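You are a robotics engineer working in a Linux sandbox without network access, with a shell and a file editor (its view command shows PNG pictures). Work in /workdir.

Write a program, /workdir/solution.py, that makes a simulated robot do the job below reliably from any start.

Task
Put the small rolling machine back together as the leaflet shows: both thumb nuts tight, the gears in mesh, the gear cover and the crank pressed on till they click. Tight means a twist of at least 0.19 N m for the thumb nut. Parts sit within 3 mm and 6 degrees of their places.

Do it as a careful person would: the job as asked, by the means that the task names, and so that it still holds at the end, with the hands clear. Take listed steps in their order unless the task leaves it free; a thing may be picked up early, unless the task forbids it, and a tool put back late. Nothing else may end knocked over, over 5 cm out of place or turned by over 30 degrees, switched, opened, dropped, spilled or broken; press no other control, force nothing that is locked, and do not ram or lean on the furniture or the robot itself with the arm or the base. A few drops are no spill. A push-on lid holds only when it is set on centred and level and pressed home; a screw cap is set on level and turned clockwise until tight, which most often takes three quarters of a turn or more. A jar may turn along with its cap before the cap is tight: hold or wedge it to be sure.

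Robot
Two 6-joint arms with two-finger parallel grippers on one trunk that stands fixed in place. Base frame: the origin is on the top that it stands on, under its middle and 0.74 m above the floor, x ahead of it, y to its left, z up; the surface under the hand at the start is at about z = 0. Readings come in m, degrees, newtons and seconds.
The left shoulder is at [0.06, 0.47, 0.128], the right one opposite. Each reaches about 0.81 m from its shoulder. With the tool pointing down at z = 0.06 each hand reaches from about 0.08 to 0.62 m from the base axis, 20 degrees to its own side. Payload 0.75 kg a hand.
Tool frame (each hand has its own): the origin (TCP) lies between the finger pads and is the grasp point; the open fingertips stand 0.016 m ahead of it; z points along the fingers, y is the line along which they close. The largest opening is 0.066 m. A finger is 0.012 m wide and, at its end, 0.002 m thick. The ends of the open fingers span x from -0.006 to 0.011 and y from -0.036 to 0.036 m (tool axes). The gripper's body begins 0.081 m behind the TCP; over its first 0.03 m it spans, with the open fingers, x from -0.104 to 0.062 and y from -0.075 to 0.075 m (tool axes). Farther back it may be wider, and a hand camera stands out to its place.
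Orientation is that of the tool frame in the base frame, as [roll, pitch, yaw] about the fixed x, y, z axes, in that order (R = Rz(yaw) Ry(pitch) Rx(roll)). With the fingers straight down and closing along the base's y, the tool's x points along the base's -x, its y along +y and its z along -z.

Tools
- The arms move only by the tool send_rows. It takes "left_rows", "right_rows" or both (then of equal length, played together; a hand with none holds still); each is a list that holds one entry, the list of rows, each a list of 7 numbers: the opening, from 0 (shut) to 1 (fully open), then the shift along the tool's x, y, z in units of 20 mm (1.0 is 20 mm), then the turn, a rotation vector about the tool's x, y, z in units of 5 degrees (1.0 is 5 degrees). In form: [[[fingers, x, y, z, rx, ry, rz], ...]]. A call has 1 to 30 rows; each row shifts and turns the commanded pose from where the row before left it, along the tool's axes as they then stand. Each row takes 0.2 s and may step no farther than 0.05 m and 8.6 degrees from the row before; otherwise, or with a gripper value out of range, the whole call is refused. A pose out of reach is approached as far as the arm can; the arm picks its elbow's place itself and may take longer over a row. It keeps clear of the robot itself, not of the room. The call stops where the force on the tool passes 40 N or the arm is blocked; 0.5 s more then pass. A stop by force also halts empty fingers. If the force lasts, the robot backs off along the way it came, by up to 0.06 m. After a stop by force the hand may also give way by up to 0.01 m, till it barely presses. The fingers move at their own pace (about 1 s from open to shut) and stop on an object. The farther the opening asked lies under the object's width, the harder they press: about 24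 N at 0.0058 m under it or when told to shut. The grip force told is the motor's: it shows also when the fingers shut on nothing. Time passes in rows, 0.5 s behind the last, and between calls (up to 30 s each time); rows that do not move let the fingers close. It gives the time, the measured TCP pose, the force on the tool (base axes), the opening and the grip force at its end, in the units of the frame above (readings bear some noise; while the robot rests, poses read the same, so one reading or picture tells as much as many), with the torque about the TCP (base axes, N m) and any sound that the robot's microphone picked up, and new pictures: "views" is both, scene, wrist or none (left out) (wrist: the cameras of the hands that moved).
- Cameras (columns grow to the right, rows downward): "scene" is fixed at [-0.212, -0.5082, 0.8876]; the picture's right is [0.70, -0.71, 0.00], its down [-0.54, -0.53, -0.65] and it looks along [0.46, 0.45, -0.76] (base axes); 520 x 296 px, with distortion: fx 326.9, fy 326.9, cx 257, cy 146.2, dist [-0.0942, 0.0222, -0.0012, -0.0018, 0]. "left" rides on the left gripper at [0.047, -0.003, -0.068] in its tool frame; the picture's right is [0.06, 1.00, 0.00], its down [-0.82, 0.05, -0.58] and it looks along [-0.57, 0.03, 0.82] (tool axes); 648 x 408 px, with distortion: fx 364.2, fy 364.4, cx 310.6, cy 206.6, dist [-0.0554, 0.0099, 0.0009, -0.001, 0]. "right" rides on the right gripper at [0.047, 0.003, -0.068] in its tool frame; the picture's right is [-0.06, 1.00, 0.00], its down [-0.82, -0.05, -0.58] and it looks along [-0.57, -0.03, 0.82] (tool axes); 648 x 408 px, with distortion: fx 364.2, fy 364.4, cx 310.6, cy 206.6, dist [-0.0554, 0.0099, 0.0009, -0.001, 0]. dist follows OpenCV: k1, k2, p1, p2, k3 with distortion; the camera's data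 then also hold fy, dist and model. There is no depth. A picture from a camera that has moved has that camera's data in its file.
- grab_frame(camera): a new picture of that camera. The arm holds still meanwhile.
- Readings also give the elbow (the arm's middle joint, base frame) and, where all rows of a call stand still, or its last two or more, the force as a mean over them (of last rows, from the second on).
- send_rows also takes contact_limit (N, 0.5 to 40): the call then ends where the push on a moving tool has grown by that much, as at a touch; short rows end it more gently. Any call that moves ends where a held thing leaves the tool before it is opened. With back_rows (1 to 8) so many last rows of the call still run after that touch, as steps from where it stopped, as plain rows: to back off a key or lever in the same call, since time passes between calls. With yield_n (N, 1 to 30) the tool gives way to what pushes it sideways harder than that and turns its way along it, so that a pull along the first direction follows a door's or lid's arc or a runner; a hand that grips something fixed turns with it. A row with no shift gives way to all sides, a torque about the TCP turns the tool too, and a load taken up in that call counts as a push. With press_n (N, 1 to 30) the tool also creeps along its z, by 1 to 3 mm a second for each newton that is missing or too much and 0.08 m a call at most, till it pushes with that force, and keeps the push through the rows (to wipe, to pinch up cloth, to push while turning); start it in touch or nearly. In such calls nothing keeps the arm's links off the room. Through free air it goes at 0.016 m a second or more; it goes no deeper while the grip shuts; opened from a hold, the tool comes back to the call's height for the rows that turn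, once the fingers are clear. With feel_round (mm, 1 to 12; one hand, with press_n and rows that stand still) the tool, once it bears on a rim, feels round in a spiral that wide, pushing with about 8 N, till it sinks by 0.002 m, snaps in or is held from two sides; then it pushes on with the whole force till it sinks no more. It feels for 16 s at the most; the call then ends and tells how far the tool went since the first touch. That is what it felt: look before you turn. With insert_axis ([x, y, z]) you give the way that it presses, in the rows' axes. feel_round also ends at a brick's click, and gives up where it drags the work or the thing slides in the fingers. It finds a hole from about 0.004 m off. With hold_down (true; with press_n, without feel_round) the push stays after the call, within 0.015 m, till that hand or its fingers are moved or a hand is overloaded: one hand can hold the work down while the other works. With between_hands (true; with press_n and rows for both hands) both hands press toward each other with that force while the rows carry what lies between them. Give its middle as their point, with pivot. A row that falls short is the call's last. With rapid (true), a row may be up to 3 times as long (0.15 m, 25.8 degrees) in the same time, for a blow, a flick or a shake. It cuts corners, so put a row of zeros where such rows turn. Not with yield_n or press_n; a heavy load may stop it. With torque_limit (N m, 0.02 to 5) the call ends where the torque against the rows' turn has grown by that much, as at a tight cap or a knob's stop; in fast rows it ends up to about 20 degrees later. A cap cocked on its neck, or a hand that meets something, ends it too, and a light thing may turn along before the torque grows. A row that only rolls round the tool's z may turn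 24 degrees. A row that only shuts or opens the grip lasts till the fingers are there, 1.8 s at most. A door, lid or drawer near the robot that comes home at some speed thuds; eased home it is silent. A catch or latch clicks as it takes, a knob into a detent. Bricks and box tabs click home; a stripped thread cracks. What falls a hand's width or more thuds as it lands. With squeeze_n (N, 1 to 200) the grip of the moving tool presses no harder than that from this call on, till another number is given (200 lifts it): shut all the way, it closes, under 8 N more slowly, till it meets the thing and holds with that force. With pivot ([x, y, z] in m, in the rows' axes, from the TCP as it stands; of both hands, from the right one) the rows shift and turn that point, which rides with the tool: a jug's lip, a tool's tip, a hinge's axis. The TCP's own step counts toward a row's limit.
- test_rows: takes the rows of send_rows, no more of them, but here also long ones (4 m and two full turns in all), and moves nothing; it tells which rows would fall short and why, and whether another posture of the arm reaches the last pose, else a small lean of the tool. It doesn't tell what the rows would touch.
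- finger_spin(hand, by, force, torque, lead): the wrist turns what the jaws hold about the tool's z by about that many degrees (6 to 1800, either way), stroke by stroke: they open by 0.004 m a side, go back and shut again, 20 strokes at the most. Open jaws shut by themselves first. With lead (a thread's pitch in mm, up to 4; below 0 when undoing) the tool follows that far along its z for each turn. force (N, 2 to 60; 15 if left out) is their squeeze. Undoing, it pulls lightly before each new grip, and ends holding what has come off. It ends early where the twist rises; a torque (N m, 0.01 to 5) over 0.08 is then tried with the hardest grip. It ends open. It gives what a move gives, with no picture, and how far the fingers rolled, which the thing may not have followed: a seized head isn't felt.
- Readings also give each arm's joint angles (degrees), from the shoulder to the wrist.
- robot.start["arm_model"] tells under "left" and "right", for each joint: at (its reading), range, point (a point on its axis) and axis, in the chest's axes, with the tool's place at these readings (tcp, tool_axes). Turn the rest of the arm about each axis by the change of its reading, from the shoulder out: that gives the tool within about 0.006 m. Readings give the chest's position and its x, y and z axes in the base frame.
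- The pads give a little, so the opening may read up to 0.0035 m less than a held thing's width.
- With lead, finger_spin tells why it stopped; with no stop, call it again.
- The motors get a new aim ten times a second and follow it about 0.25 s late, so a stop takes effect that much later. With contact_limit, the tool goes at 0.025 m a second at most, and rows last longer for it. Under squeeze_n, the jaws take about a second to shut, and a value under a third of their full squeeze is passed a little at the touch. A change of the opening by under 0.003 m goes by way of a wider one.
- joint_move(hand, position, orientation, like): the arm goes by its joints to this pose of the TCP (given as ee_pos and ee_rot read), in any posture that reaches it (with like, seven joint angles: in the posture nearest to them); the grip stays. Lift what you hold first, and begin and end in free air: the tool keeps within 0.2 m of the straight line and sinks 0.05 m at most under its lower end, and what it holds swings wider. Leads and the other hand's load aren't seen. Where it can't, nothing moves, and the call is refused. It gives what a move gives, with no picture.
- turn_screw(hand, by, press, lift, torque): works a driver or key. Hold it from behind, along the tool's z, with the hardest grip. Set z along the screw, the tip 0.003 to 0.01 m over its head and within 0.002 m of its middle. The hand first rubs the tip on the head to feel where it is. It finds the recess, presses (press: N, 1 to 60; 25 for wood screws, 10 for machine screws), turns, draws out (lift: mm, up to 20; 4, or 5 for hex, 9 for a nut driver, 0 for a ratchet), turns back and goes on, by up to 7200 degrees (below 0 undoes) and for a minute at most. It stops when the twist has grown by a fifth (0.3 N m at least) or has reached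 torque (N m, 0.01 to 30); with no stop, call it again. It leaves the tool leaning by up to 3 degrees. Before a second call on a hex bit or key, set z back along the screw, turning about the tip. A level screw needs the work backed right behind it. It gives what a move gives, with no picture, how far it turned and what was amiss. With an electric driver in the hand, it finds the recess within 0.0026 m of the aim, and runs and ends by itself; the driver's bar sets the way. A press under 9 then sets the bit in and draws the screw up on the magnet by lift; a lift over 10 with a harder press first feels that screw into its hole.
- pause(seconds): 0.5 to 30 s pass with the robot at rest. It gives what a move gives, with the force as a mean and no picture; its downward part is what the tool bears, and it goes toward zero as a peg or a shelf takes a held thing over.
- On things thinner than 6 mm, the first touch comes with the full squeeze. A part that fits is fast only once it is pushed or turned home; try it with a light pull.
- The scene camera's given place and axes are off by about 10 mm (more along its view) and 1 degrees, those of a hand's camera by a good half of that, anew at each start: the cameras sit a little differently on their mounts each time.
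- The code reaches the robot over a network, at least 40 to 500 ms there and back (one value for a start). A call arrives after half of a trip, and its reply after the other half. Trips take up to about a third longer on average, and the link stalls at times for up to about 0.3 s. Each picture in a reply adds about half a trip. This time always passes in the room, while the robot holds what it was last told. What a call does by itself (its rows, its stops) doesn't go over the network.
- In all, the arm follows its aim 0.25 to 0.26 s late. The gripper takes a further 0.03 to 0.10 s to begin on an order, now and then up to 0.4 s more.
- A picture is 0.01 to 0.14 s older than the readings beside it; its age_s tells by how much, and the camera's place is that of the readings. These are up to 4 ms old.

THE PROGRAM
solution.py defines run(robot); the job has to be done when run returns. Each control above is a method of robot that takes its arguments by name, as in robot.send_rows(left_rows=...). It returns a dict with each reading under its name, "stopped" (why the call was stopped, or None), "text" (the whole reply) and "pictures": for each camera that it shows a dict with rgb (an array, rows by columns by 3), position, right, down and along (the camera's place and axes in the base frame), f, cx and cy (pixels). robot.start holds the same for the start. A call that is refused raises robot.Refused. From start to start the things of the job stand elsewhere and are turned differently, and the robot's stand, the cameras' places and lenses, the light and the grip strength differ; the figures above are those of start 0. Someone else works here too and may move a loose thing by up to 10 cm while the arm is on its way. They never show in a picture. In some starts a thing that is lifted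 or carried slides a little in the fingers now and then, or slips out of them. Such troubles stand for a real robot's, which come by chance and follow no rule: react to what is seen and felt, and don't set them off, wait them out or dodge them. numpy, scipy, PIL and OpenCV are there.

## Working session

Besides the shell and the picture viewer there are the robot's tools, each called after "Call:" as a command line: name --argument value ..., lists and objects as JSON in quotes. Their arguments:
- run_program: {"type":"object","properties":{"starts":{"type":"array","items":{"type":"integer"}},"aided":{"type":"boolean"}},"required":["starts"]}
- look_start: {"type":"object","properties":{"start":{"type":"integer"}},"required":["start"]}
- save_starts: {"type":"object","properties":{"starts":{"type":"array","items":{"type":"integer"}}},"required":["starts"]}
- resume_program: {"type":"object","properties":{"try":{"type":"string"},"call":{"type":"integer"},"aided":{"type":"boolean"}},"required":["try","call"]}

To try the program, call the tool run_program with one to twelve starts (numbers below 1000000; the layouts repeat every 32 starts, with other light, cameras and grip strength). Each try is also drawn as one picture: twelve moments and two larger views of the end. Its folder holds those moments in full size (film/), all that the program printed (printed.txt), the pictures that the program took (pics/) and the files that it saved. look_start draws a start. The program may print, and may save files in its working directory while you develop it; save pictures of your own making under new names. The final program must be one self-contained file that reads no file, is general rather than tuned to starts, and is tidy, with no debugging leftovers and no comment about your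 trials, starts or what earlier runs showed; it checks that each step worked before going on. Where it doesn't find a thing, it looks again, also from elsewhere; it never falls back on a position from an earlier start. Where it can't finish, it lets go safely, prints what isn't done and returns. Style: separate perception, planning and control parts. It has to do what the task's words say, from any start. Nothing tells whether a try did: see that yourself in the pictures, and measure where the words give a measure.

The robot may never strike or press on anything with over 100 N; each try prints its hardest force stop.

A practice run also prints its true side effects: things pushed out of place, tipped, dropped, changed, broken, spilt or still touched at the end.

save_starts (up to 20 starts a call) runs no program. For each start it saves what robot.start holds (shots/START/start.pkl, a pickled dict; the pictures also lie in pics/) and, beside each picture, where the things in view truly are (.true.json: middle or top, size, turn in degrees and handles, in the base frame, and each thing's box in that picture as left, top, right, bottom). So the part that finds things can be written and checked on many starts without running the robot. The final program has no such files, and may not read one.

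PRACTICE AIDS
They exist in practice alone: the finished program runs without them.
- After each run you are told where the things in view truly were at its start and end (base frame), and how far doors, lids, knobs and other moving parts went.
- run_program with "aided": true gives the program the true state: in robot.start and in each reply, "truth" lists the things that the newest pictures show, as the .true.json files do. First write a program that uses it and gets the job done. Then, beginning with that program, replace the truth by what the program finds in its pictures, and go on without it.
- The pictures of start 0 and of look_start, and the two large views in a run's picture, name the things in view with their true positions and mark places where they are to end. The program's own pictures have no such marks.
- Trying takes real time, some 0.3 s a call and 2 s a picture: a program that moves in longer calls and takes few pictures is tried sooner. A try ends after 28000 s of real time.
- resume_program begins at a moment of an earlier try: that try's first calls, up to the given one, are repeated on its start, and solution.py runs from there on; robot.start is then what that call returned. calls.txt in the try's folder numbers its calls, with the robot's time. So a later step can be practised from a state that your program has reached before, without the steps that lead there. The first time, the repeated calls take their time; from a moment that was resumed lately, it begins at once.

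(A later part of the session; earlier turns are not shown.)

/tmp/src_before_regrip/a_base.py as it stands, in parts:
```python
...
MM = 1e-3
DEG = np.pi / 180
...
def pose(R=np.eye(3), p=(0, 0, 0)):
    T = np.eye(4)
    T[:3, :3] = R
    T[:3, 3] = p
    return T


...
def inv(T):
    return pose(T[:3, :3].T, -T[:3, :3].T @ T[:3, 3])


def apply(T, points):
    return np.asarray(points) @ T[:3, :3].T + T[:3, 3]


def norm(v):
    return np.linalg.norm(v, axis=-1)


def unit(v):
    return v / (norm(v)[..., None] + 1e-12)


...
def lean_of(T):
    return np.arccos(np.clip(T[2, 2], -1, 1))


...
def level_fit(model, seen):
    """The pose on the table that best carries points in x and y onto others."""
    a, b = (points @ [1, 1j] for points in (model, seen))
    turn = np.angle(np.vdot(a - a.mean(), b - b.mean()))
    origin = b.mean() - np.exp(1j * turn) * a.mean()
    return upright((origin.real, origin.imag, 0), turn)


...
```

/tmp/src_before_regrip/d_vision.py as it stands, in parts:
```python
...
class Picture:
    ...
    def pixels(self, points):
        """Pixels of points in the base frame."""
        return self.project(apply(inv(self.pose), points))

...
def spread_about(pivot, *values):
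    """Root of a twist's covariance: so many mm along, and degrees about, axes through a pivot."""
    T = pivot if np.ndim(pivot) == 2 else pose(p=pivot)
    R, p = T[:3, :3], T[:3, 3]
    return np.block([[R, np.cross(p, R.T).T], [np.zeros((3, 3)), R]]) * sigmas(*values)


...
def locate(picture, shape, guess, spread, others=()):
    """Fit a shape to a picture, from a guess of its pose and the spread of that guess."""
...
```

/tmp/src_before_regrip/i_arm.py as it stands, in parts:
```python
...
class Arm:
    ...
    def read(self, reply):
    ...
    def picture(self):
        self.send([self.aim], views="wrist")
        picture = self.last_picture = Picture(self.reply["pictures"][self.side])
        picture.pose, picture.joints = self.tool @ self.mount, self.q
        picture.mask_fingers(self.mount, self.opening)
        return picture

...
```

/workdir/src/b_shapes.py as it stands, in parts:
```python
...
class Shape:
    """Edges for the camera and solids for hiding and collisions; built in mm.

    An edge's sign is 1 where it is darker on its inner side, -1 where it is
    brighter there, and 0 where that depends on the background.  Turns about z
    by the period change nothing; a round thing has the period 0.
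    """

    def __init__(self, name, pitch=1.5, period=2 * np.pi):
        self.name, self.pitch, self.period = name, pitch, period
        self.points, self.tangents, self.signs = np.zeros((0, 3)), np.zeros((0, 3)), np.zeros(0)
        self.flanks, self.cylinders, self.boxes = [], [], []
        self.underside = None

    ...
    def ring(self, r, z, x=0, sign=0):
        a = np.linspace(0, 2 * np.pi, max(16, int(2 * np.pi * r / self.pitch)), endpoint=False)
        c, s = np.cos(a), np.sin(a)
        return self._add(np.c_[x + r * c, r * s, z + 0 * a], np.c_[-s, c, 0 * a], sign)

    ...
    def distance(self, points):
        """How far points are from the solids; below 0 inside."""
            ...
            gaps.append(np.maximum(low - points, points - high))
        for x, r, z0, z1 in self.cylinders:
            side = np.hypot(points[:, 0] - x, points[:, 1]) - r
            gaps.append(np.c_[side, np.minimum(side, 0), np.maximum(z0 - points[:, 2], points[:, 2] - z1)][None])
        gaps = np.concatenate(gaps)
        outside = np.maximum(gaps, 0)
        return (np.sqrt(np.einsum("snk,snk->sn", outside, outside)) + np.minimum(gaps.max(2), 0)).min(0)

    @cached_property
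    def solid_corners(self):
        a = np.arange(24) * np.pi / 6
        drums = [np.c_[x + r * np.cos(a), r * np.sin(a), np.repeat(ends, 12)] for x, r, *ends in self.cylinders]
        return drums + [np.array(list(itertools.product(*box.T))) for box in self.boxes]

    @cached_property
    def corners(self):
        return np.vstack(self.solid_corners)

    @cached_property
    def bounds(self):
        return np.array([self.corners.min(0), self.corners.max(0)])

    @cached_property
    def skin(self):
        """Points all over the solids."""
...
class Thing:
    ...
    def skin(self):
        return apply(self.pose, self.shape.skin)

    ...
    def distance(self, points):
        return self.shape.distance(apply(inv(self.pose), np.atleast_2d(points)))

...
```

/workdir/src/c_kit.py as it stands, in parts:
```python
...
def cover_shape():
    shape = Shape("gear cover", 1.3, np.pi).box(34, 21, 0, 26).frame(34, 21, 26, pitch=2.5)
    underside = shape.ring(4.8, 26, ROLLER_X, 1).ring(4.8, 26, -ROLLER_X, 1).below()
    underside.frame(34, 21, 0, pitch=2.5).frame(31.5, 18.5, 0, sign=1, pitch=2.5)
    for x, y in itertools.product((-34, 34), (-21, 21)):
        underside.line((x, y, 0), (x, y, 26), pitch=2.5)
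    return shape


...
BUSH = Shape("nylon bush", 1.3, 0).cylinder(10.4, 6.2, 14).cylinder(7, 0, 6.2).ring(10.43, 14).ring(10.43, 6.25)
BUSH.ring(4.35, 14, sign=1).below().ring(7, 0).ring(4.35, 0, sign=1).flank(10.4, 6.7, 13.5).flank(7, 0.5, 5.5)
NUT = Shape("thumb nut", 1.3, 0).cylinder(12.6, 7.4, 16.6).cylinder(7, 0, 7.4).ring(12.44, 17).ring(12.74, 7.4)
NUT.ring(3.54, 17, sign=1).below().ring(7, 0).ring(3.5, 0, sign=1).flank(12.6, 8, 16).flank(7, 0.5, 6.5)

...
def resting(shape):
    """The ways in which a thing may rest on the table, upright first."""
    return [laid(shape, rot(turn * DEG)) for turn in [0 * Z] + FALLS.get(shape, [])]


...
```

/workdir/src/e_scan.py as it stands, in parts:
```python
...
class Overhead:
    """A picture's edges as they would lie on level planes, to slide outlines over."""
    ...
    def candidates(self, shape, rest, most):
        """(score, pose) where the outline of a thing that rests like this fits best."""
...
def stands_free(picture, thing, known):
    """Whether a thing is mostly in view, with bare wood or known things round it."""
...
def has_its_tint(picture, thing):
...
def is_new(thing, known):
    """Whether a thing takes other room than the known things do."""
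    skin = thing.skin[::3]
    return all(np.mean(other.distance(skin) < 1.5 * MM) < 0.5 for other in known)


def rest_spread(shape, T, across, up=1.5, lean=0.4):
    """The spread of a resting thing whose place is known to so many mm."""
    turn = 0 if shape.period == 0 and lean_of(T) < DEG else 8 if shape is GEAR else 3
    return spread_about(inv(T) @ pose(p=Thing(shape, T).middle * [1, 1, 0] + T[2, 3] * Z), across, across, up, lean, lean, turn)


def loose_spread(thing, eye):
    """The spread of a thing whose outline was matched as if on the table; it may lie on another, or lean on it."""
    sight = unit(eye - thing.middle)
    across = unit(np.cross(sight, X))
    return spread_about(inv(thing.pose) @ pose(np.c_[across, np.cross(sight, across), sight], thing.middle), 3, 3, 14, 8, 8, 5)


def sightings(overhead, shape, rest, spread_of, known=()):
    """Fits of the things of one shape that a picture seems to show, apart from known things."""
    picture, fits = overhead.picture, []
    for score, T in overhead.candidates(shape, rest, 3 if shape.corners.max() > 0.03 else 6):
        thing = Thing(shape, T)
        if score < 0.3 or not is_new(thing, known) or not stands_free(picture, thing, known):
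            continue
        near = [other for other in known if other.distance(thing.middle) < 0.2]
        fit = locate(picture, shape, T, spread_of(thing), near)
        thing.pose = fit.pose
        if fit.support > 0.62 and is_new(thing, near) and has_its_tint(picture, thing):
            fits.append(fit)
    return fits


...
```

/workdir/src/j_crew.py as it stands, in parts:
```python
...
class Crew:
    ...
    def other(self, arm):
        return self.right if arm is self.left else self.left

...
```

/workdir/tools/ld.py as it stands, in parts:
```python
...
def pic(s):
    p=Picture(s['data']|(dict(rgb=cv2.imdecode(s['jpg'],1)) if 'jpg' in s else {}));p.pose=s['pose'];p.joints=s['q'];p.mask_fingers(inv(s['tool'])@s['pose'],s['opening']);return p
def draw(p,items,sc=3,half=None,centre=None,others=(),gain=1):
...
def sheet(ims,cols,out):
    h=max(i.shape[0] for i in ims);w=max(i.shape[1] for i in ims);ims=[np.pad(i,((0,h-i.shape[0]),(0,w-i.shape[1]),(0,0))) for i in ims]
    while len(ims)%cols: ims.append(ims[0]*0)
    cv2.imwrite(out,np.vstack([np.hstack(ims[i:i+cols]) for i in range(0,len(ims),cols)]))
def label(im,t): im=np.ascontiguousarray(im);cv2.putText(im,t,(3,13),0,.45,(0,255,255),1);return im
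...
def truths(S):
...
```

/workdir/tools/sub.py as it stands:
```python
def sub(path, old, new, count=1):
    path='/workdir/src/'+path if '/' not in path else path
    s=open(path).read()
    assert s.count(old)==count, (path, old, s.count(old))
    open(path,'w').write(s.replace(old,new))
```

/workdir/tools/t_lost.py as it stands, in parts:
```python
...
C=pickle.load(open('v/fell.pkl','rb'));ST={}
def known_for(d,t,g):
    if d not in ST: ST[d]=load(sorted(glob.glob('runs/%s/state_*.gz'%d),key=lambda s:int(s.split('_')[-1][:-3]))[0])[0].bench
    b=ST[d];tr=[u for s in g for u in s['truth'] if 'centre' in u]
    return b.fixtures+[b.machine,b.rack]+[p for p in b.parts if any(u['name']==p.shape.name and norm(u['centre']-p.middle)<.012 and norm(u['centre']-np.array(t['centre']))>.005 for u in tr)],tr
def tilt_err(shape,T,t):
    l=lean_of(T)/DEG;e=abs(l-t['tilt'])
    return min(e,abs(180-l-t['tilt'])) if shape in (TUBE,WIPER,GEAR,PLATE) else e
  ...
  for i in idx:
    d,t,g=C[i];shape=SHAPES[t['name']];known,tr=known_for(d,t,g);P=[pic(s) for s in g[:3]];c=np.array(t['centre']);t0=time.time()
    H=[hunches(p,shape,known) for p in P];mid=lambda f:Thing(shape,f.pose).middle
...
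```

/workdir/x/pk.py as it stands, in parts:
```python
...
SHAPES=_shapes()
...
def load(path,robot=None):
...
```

View /workdir/v/a.png

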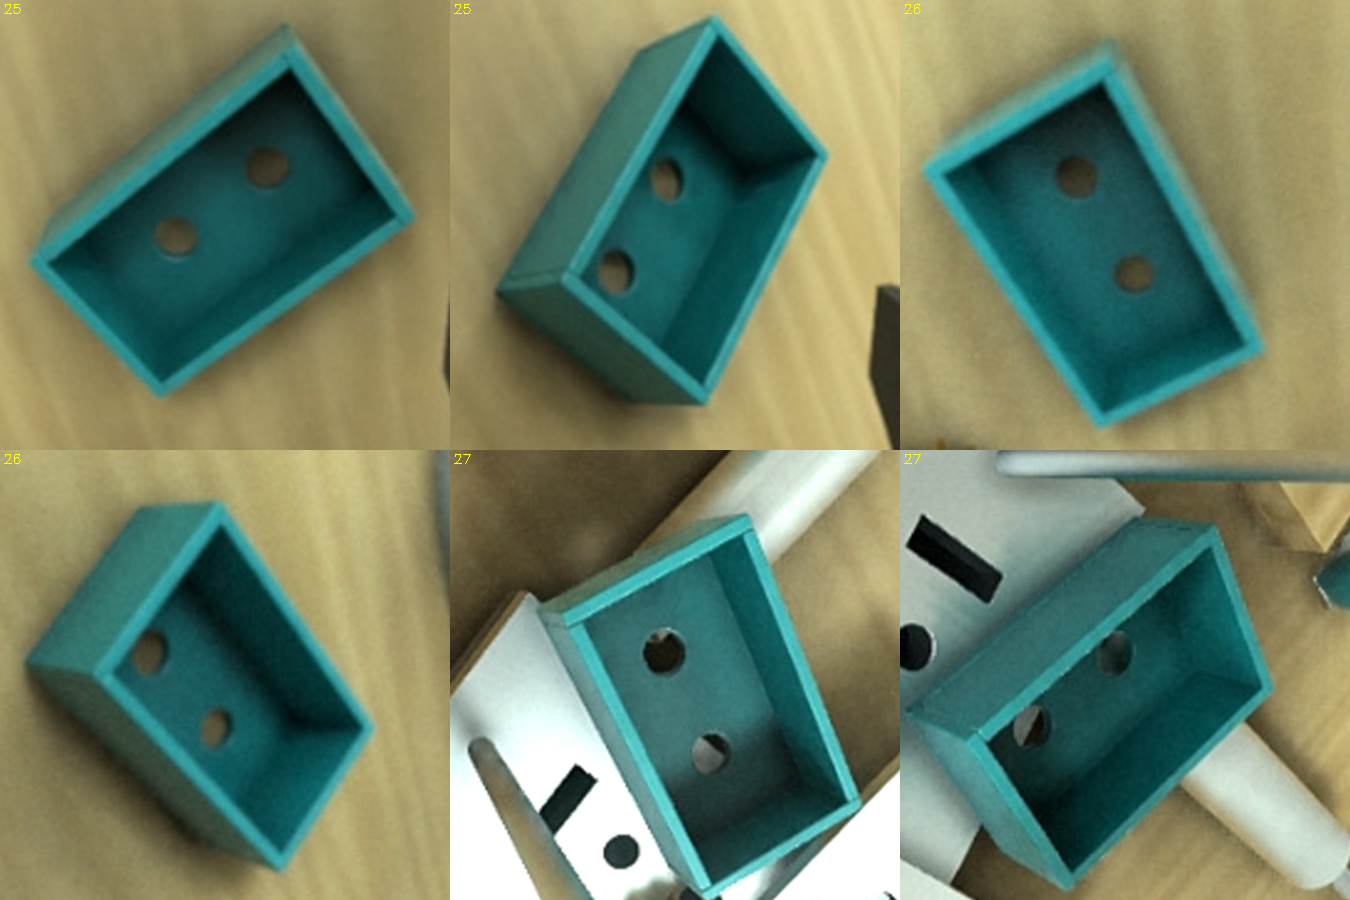

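```bash
cd /workdir; python - <<'E'
exec(open('tools/sub.py').read())
sub('c_kit.py','frame(31.5, 18.5, 0, sign=1, pitch=2.5)','frame(31, 18, 0, sign=-1, pitch=2.5)')
sub('c_kit.py','ring(4.35, 0, sign=1)','ring(4.35, 0, sign=-1)')
sub('c_kit.py','ring(3.5, 0, sign=1)','ring(3.5, 0, sign=-1)')
sub('b_shapes.py','''    An edge's sign is 1 where it is darker on its inner side, -1 where it is
    brighter there, and 0 where that depends on the background.  Turns about z
    by the period change nothing; a round thing has the period 0.''','''    An edge's sign is 1 where it is darker to its left, -1 where it is darker to
    its right, and 0 where that depends on the background.  Turns about z by the
    period change nothing; a round thing has the period 0.''')
sub('e_scan.py','''        thing = Thing(shape, T)
        if score < 0.3 or not is_new(thing, known) or not stands_free(picture, thing, known):
            continue
        near = [other for other in known if other.distance(thing.middle) < 0.2]
        fit = locate(picture, shape, T, spread_of(thing), near)
''','''        near = [other for other in known if other.distance(T[:3, 3]) < 0.25]
        thing = on_top(Thing(shape, T), picture.pose[:3, 3], near) if score > 0.3 else None
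        if thing is None or not stands_free(picture, thing, near):
            continue
        fit = locate(picture, shape, thing.pose, spread_of(thing), near)
''')
sub('e_scan.py','''def rest_spread(''','''def on_top(thing, eye, known):
    """A thing moved along the line of sight until it is out of the known things; None if that is far."""
    sight = (eye - thing.middle) / (eye - thing.middle)[2]
    for height in np.arange(0, 0.045, 4 * MM):
        raised = Thing(thing.shape, pose(p=height * sight) @ thing.pose)
        if all(np.mean(other.distance(raised.skin[::3]) < -2 * MM) < 0.05 for other in known):
            return raised
    return None


def rest_spread(''')
sub('/workdir/tools/t_lost.py','''c=np.array(t['centre']);t0''','''c=apply(frame(d),t['centre']);tr=[u|dict(centre=apply(frame(d),u['centre'])) for u in tr];t0''')
sub('/workdir/tools/t_lost.py','''def tilt_err''','''FR={}
def frame(d):
    if d not in FR:
        S=[s for s in pickle.load(open('runs/%s/shots.pkl'%d,'rb'))][:30];tr=truths(S);a=[];b=[]
        for p in ST[d].parts+[ST[d].machine]:
            for T in tr.get(p.shape.name,[]):
                if norm((T-p.pose)[:2,3])<.02: a.append(T[:2,3]);b.append(p.pose[:2,3])
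        FR[d]=level_fit(np.array(a),np.array(b))
    return FR[d]
def tilt_err''')
E
python tools/t_lost.py | grep -v ' ok '
```

```text
1 BAD blue wip ['-', '0.86', '1.00'] sup 0.68 err [-2.4  0.3  4.3] tilt 80/100 false ['1.00>0.59', '1.00>0.65', '1.00>0.66'] 2s
5 BAD blue wip ['-', '-', '-']  false [] 1s
7 BAD blue wip ['-', '-', '-']  false [] 1s
8 BAD blue wip ['0.72', '0.99', '0.99'] sup 0.86 err [ 1.8 -5.5  2.3] tilt 90/90 false [] 2s
17 BAD brass ge ['1.00', '0.96', '1.00'] sup 0.98 err [-2.5 -3.6 -2.9] tilt 2/0 false ['0.64>0.00'] 1s
18 BAD brass ge ['0.88', '0.91', '-'] sup 0.91 err [-0.8 -4.6 -1.4] tilt 14/14 false ['0.80>0.00'] 1s
22 BAD crank ['0.82', '-', '0.83'] sup 0.76 err [ 0.1 -4.7  1.8] tilt 2/0 false ['0.81>0.59'] 2s
27 BAD gear cov ['-', '-', '0.84'] sup 0.40 err [-8.6 -2.8  0.5] tilt 21/178 false [] 2s
28 BAD long rol ['-', '0.80', '0.63'] sup 0.57 err [ 0.6  2.7 -0.9] tilt 90/90 false [] 1s
31 BAD long rol ['0.66', '0.89', '-'] sup 0.78 err [ 0.4 -6.  -0.6] tilt 87/90 false [] 2s
40 BAD nylon bu ['0.76', '0.99', '1.00'] sup 0.96 err [-0.7 -4.4  0.4] tilt 1/0 false [] 3s
41 BAD nylon bu ['0.92', '0.95', '1.00'] sup 0.93 err [-2.1 -3.4 -2.3] tilt 2/0 false ['0.72>0.42', '0.72>0.00'] 3s
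42 BAD short ro ['0.66', '0.77', '-'] sup 0.71 err [ 5.3  4.  -6.8] tilt 87/88 false [] 1s
44 BAD short ro ['0.66', '-', '-'] sup 0.62 err [ 5.1 -4.   1.1] tilt 91/90 false ['0.69>0.49', '0.84>0.61'] 2s
49 BAD side pla ['1.00', '0.96', '0.99'] sup 0.98 err [-3.5 -6.3 -0.6] tilt 2/0 false [] 1s
50 BAD spacer t ['-', '0.76', '-'] sup 0.52 err [ 44.1 -16.6 -48.3] tilt 96/0 false ['0.91>0.48'] 1s
51 BAD spacer t ['-', '0.63', '-'] sup 0.48 err [ 33.3   7.8 -21. ] tilt 88/0 false [] 1s
53 BAD spacer t ['-', '-', '-']  false [] 1s
62 BAD thumb nu ['-', '-', '-']  false ['0.69>0.00'] 3s
64 BAD thumb nu ['-', '-', '-']  false [] 2s
66 BAD thumb nu ['0.90', '0.92', '1.00'] sup 0.92 err [-3.2 -3.6 -3.5] tilt 2/0 false ['0.76>0.00'] 3s
67 BAD thumb nu ['0.81', '-', '1.00'] sup 0.88 err [-3.2 -2.7 -3.5] tilt 3/0 false ['0.80>0.52', '0.68>0.48', '0.95>0.00', '0.82>0.53'] 3s
46 of 68
```

```bash
cd /workdir; python tools/t_lost.py 1 5 7 27 28 42 44 51 53 62 64 50 >/dev/null
```

```text
(no output)
```

View /workdir/v/a.png

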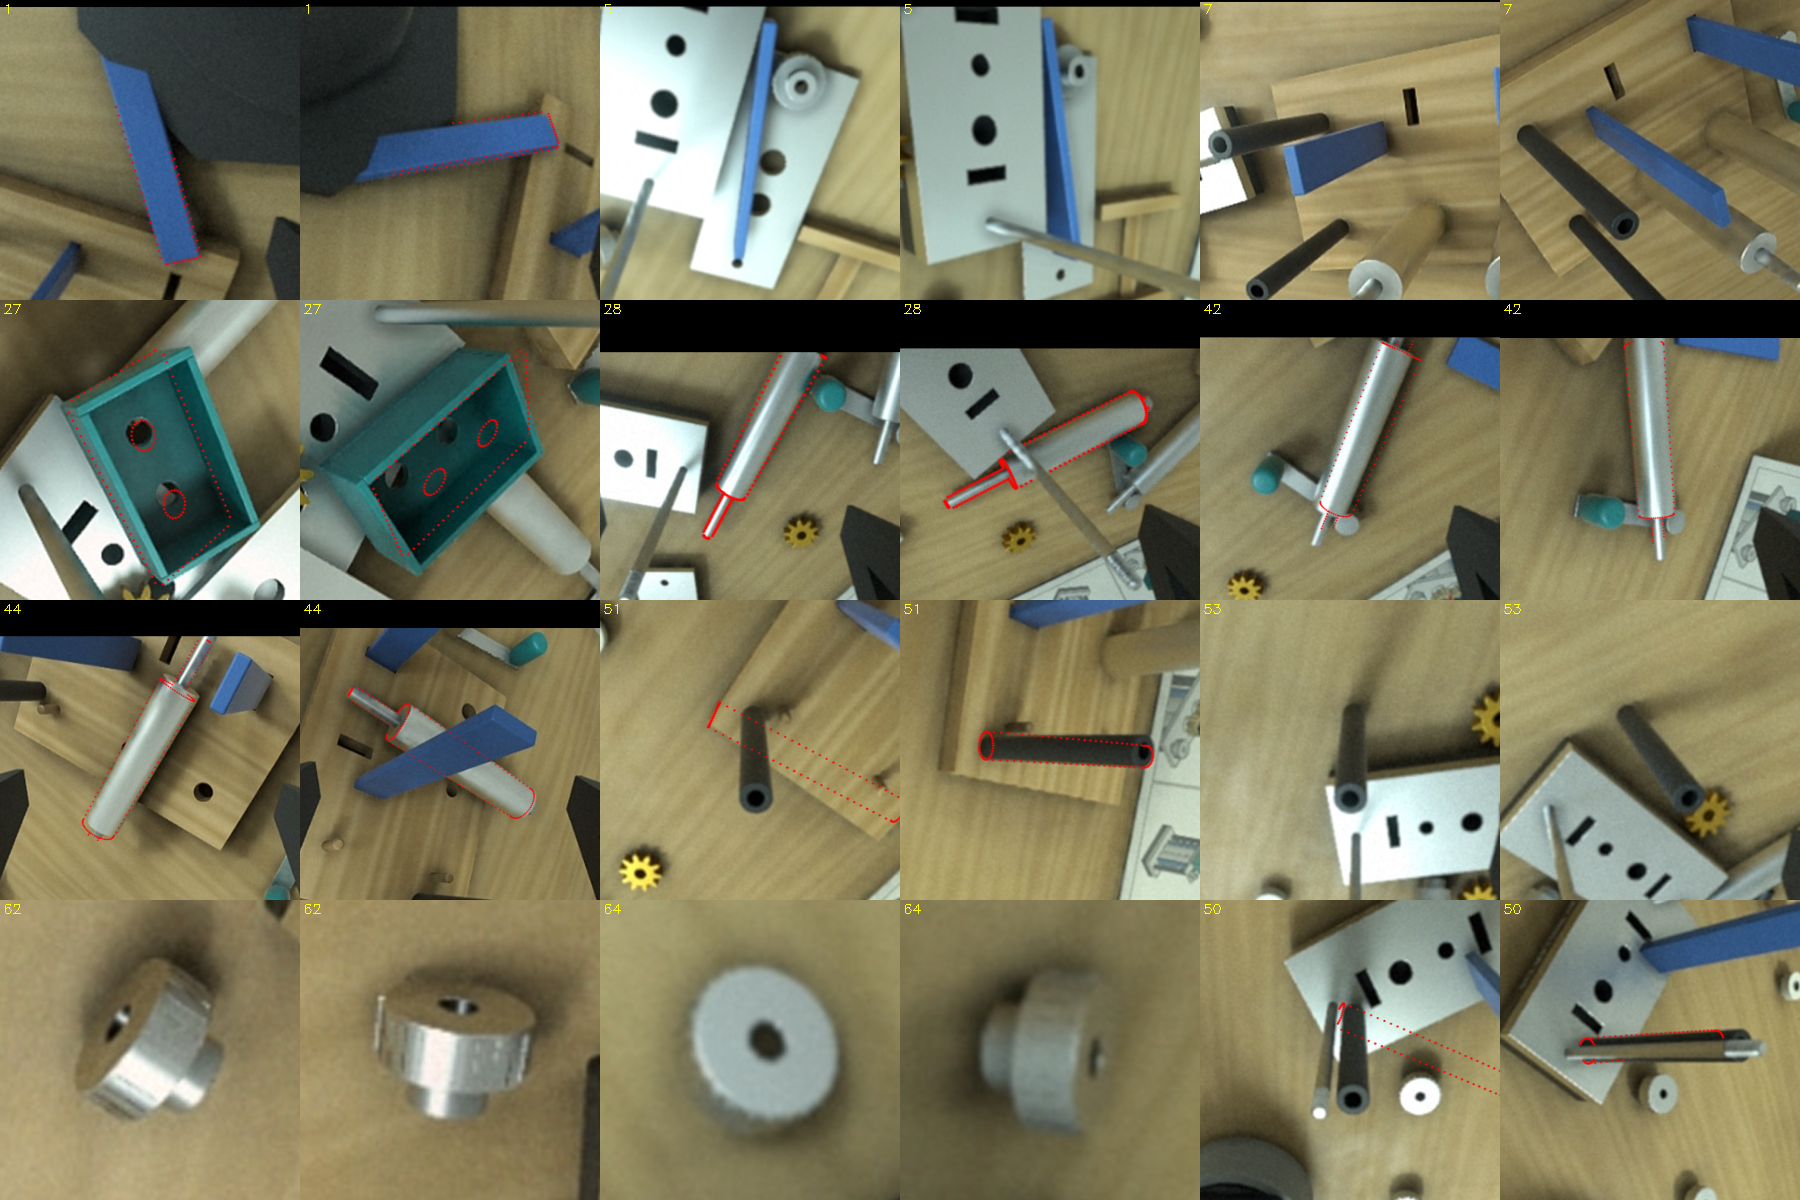

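```bash
cd /workdir; cat > tools/t_lost2.py <<'E'
__name__='x';exec(open('/workdir/tools/t_lost.py').read())
for i in map(int,sys.argv[1:]):
    d,t,g=C[i];shape=SHAPES[t['name']];known,tr=known_for(d,t,g);c=apply(frame(d),t['centre'])
    for s in g[:3]:
        p=pic(s);o=Overhead(p);eye=p.pose[:3,3]
        for r,rest in enumerate(resting(shape)):
            ca=o.candidates(shape,rest,30)
            for k,(sc,T) in enumerate(ca):
                th=Thing(shape,T);v=unit(th.middle-eye);w=c-eye
                if norm(w-v*(v@w))<.012:
                    f=locate(p,shape,T,loose_spread(th,eye),known);print(i,s['i'],'rest',r,'rank',k,'%.2f (top %.2f)'%(sc,ca[0][0]),'free',stands_free(p,th,known),'sup %.2f ev %.0f'%(f.support,f.evidence),'lean %.0f'%(lean_of(f.pose)/DEG),has_its_tint(p,Thing(shape,f.pose)));break
E
python tools/t_lost2.py 60 62 64 65
```

```text
60 65 rest 0 rank 2 0.56 (top 0.93) free True sup 0.40 ev 11 lean 1 True
60 65 rest 1 rank 10 0.65 (top 0.82) free True sup 0.31 ev -3 lean 32 True
60 65 rest 2 rank 1 0.72 (top 0.77) free True sup 0.68 ev 48 lean 90 True
60 65 rest 3 rank 1 0.61 (top 0.85) free True sup 0.37 ev 8 lean 176 True
60 66 rest 1 rank 5 0.66 (top 0.80) free True sup 0.36 ev 4 lean 51 True
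60 66 rest 2 rank 3 0.55 (top 0.74) free True sup 0.31 ev -3 lean 95 True
60 66 rest 3 rank 2 0.46 (top 0.83) free True sup 0.45 ev 24 lean 175 True
60 67 rest 0 rank 4 0.49 (top 0.94) free True sup 0.29 ev -3 lean 5 True
60 67 rest 1 rank 8 0.71 (top 0.89) free True sup 0.35 ev 3 lean 54 True
60 67 rest 2 rank 3 0.67 (top 0.77) free True sup 0.30 ev -3 lean 87 True
60 67 rest 3 rank 3 0.53 (top 0.82) free True sup 0.31 ev -4 lean 178 True
62 52 rest 0 rank 3 0.51 (top 0.88) free True sup 0.43 ev 14 lean 12 True
62 52 rest 1 rank 6 0.67 (top 0.74) free True sup 0.45 ev 18 lean 42 True
62 52 rest 2 rank 1 0.68 (top 0.71) free True sup 0.47 ev 27 lean 102 True
62 52 rest 3 rank 0 0.64 (top 0.64) free True sup 0.39 ev 12 lean 172 True
62 53 rest 0 rank 1 0.51 (top 0.56) free True sup 0.33 ev -1 lean 17 True
62 53 rest 2 rank 0 0.67 (top 0.67) free True sup 0.46 ev 22 lean 86 True
62 53 rest 3 rank 0 0.59 (top 0.59) free True sup 0.48 ev 29 lean 169 True
62 54 rest 0 rank 3 0.49 (top 0.59) free True sup 0.32 ev -1 lean 5 True
62 54 rest 1 rank 10 0.68 (top 0.80) free True sup 0.49 ev 20 lean 59 True
62 54 rest 2 rank 0 0.71 (top 0.71) free True sup 0.45 ev 15 lean 85 True
62 54 rest 3 rank 1 0.56 (top 0.57) free True sup 0.33 ev -1 lean 172 True
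64 74 rest 0 rank 0 0.91 (top 0.91) free True sup 0.53 ev 27 lean 17 True
64 74 rest 1 rank 0 0.85 (top 0.85) free True sup 0.48 ev 24 lean 43 True
64 74 rest 2 rank 0 0.69 (top 0.69) free True sup 0.32 ev -2 lean 106 True
64 74 rest 3 rank 0 0.74 (top 0.74) free True sup 0.38 ev 8 lean 164 True
64 75 rest 0 rank 8 0.38 (top 0.83) free True sup 0.34 ev 1 lean 5 True
64 75 rest 1 rank 22 0.59 (top 0.76) free True sup 0.53 ev 37 lean 48 True
64 75 rest 2 rank 9 0.51 (top 0.76) free True sup 0.16 ev -31 lean 106 True
64 75 rest 3 rank 4 0.48 (top 0.53) free True sup 0.36 ev 6 lean 156 True
64 76 rest 0 rank 1 0.65 (top 0.75) free True sup 0.50 ev 12 lean 7 True
64 76 rest 1 rank 7 0.67 (top 0.75) free True sup 0.78 ev 64 lean 42 True
64 76 rest 2 rank 5 0.58 (top 0.72) free True sup 0.20 ev -16 lean 97 True
64 76 rest 3 rank 1 0.56 (top 0.58) free True sup 0.55 ev 39 lean 164 True
65 81 rest 0 rank 0 0.53 (top 0.53) free False sup 0.49 ev 23 lean 16 True
65 81 rest 1 rank 0 0.83 (top 0.83) free False sup 0.43 ev 16 lean 41 True
65 81 rest 2 rank 1 0.72 (top 0.75) free True sup 0.23 ev -14 lean 104 True
65 81 rest 3 rank 0 0.58 (top 0.58) free False sup 0.58 ev 47 lean 171 True
65 82 rest 0 rank 0 0.62 (top 0.62) free True sup 0.36 ev 4 lean 11 True
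65 82 rest 1 rank 0 0.74 (top 0.74) free True sup 0.48 ev 3 lean 54 True
65 82 rest 2 rank 0 0.67 (top 0.67) free True sup 0.41 ev 13 lean 91 True
65 82 rest 3 rank 0 0.61 (top 0.61) free True sup 0.67 ev 59 lean 179 True
65 83 rest 0 rank 0 0.48 (top 0.48) free False sup 0.82 ev 49 lean 3 True
65 83 rest 1 rank 3 0.74 (top 0.79) free True sup 0.57 ev 29 lean 47 True
65 83 rest 2 rank 2 0.58 (top 0.63) free False sup 0.32 ev -2 lean 86 False
65 83 rest 3 rank 6 0.40 (top 0.54) free False sup 0.84 ev 76 lean 177 True
```

```bash
cd /workdir; python - <<'E'
exec(open('tools/sub.py').read())
sub('e_scan.py','''    return spread_about(inv(thing.pose) @ pose(np.c_[across, np.cross(sight, across), sight], thing.middle), 3, 3, 14, 8, 8, 5)''',
'''    pivot = inv(thing.pose) @ pose(np.c_[across, np.cross(sight, across), sight], thing.middle)
    turn = 3 + 4 * MM / thing.shape.size / DEG
    return spread_about(pivot, 2.5, 2.5, 9, turn + 3, turn + 3, turn)''')
sub('b_shapes.py','''    @cached_property
    def skin(self):
        """Points all''','''    @cached_property
    def size(self):
        return np.ptp(self.bounds, axis=0).max()

    @cached_property
    def skin(self):
        """Points all''')
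E
cat >> tools/t_lost2.py <<'E'
E
python - <<'E'
__name__='x';exec(open('/workdir/tools/t_lost.py').read())
ims=[]
for i,r in ((60,2),(62,2),(64,1),(65,3),(32,2),(37,3)):
    d,t,g=C[i];shape=SHAPES[t['name']];known,tr=known_for(d,t,g);c=apply(frame(d),t['centre'])
    for s in g[:3]:
        p=pic(s);o=Overhead(p);eye=p.pose[:3,3];rest=resting(shape)[r]
        ca=o.candidates(shape,rest,30)
        for k,(sc,T) in enumerate(ca):
            th=Thing(shape,T);v=unit(th.middle-eye);w=c-eye
            if norm(w-v*(v@w))<.012:
                f=locate(p,shape,T,loose_spread(th,eye),known);h=.022*364/norm(eye-c)
                ims.append(label(cv2.resize(draw(p,[(shape,T),(shape,f.pose)][1:],int(150/h)+1,h,p.pixels(c),known),(300,300),interpolation=cv2.INTER_AREA),'%d r%d s%.2f l%.0f'%(i,k,f.support,lean_of(f.pose)/DEG)));break
sheet(ims,6,'v/a.png')
E
```

```text
(no output)
```

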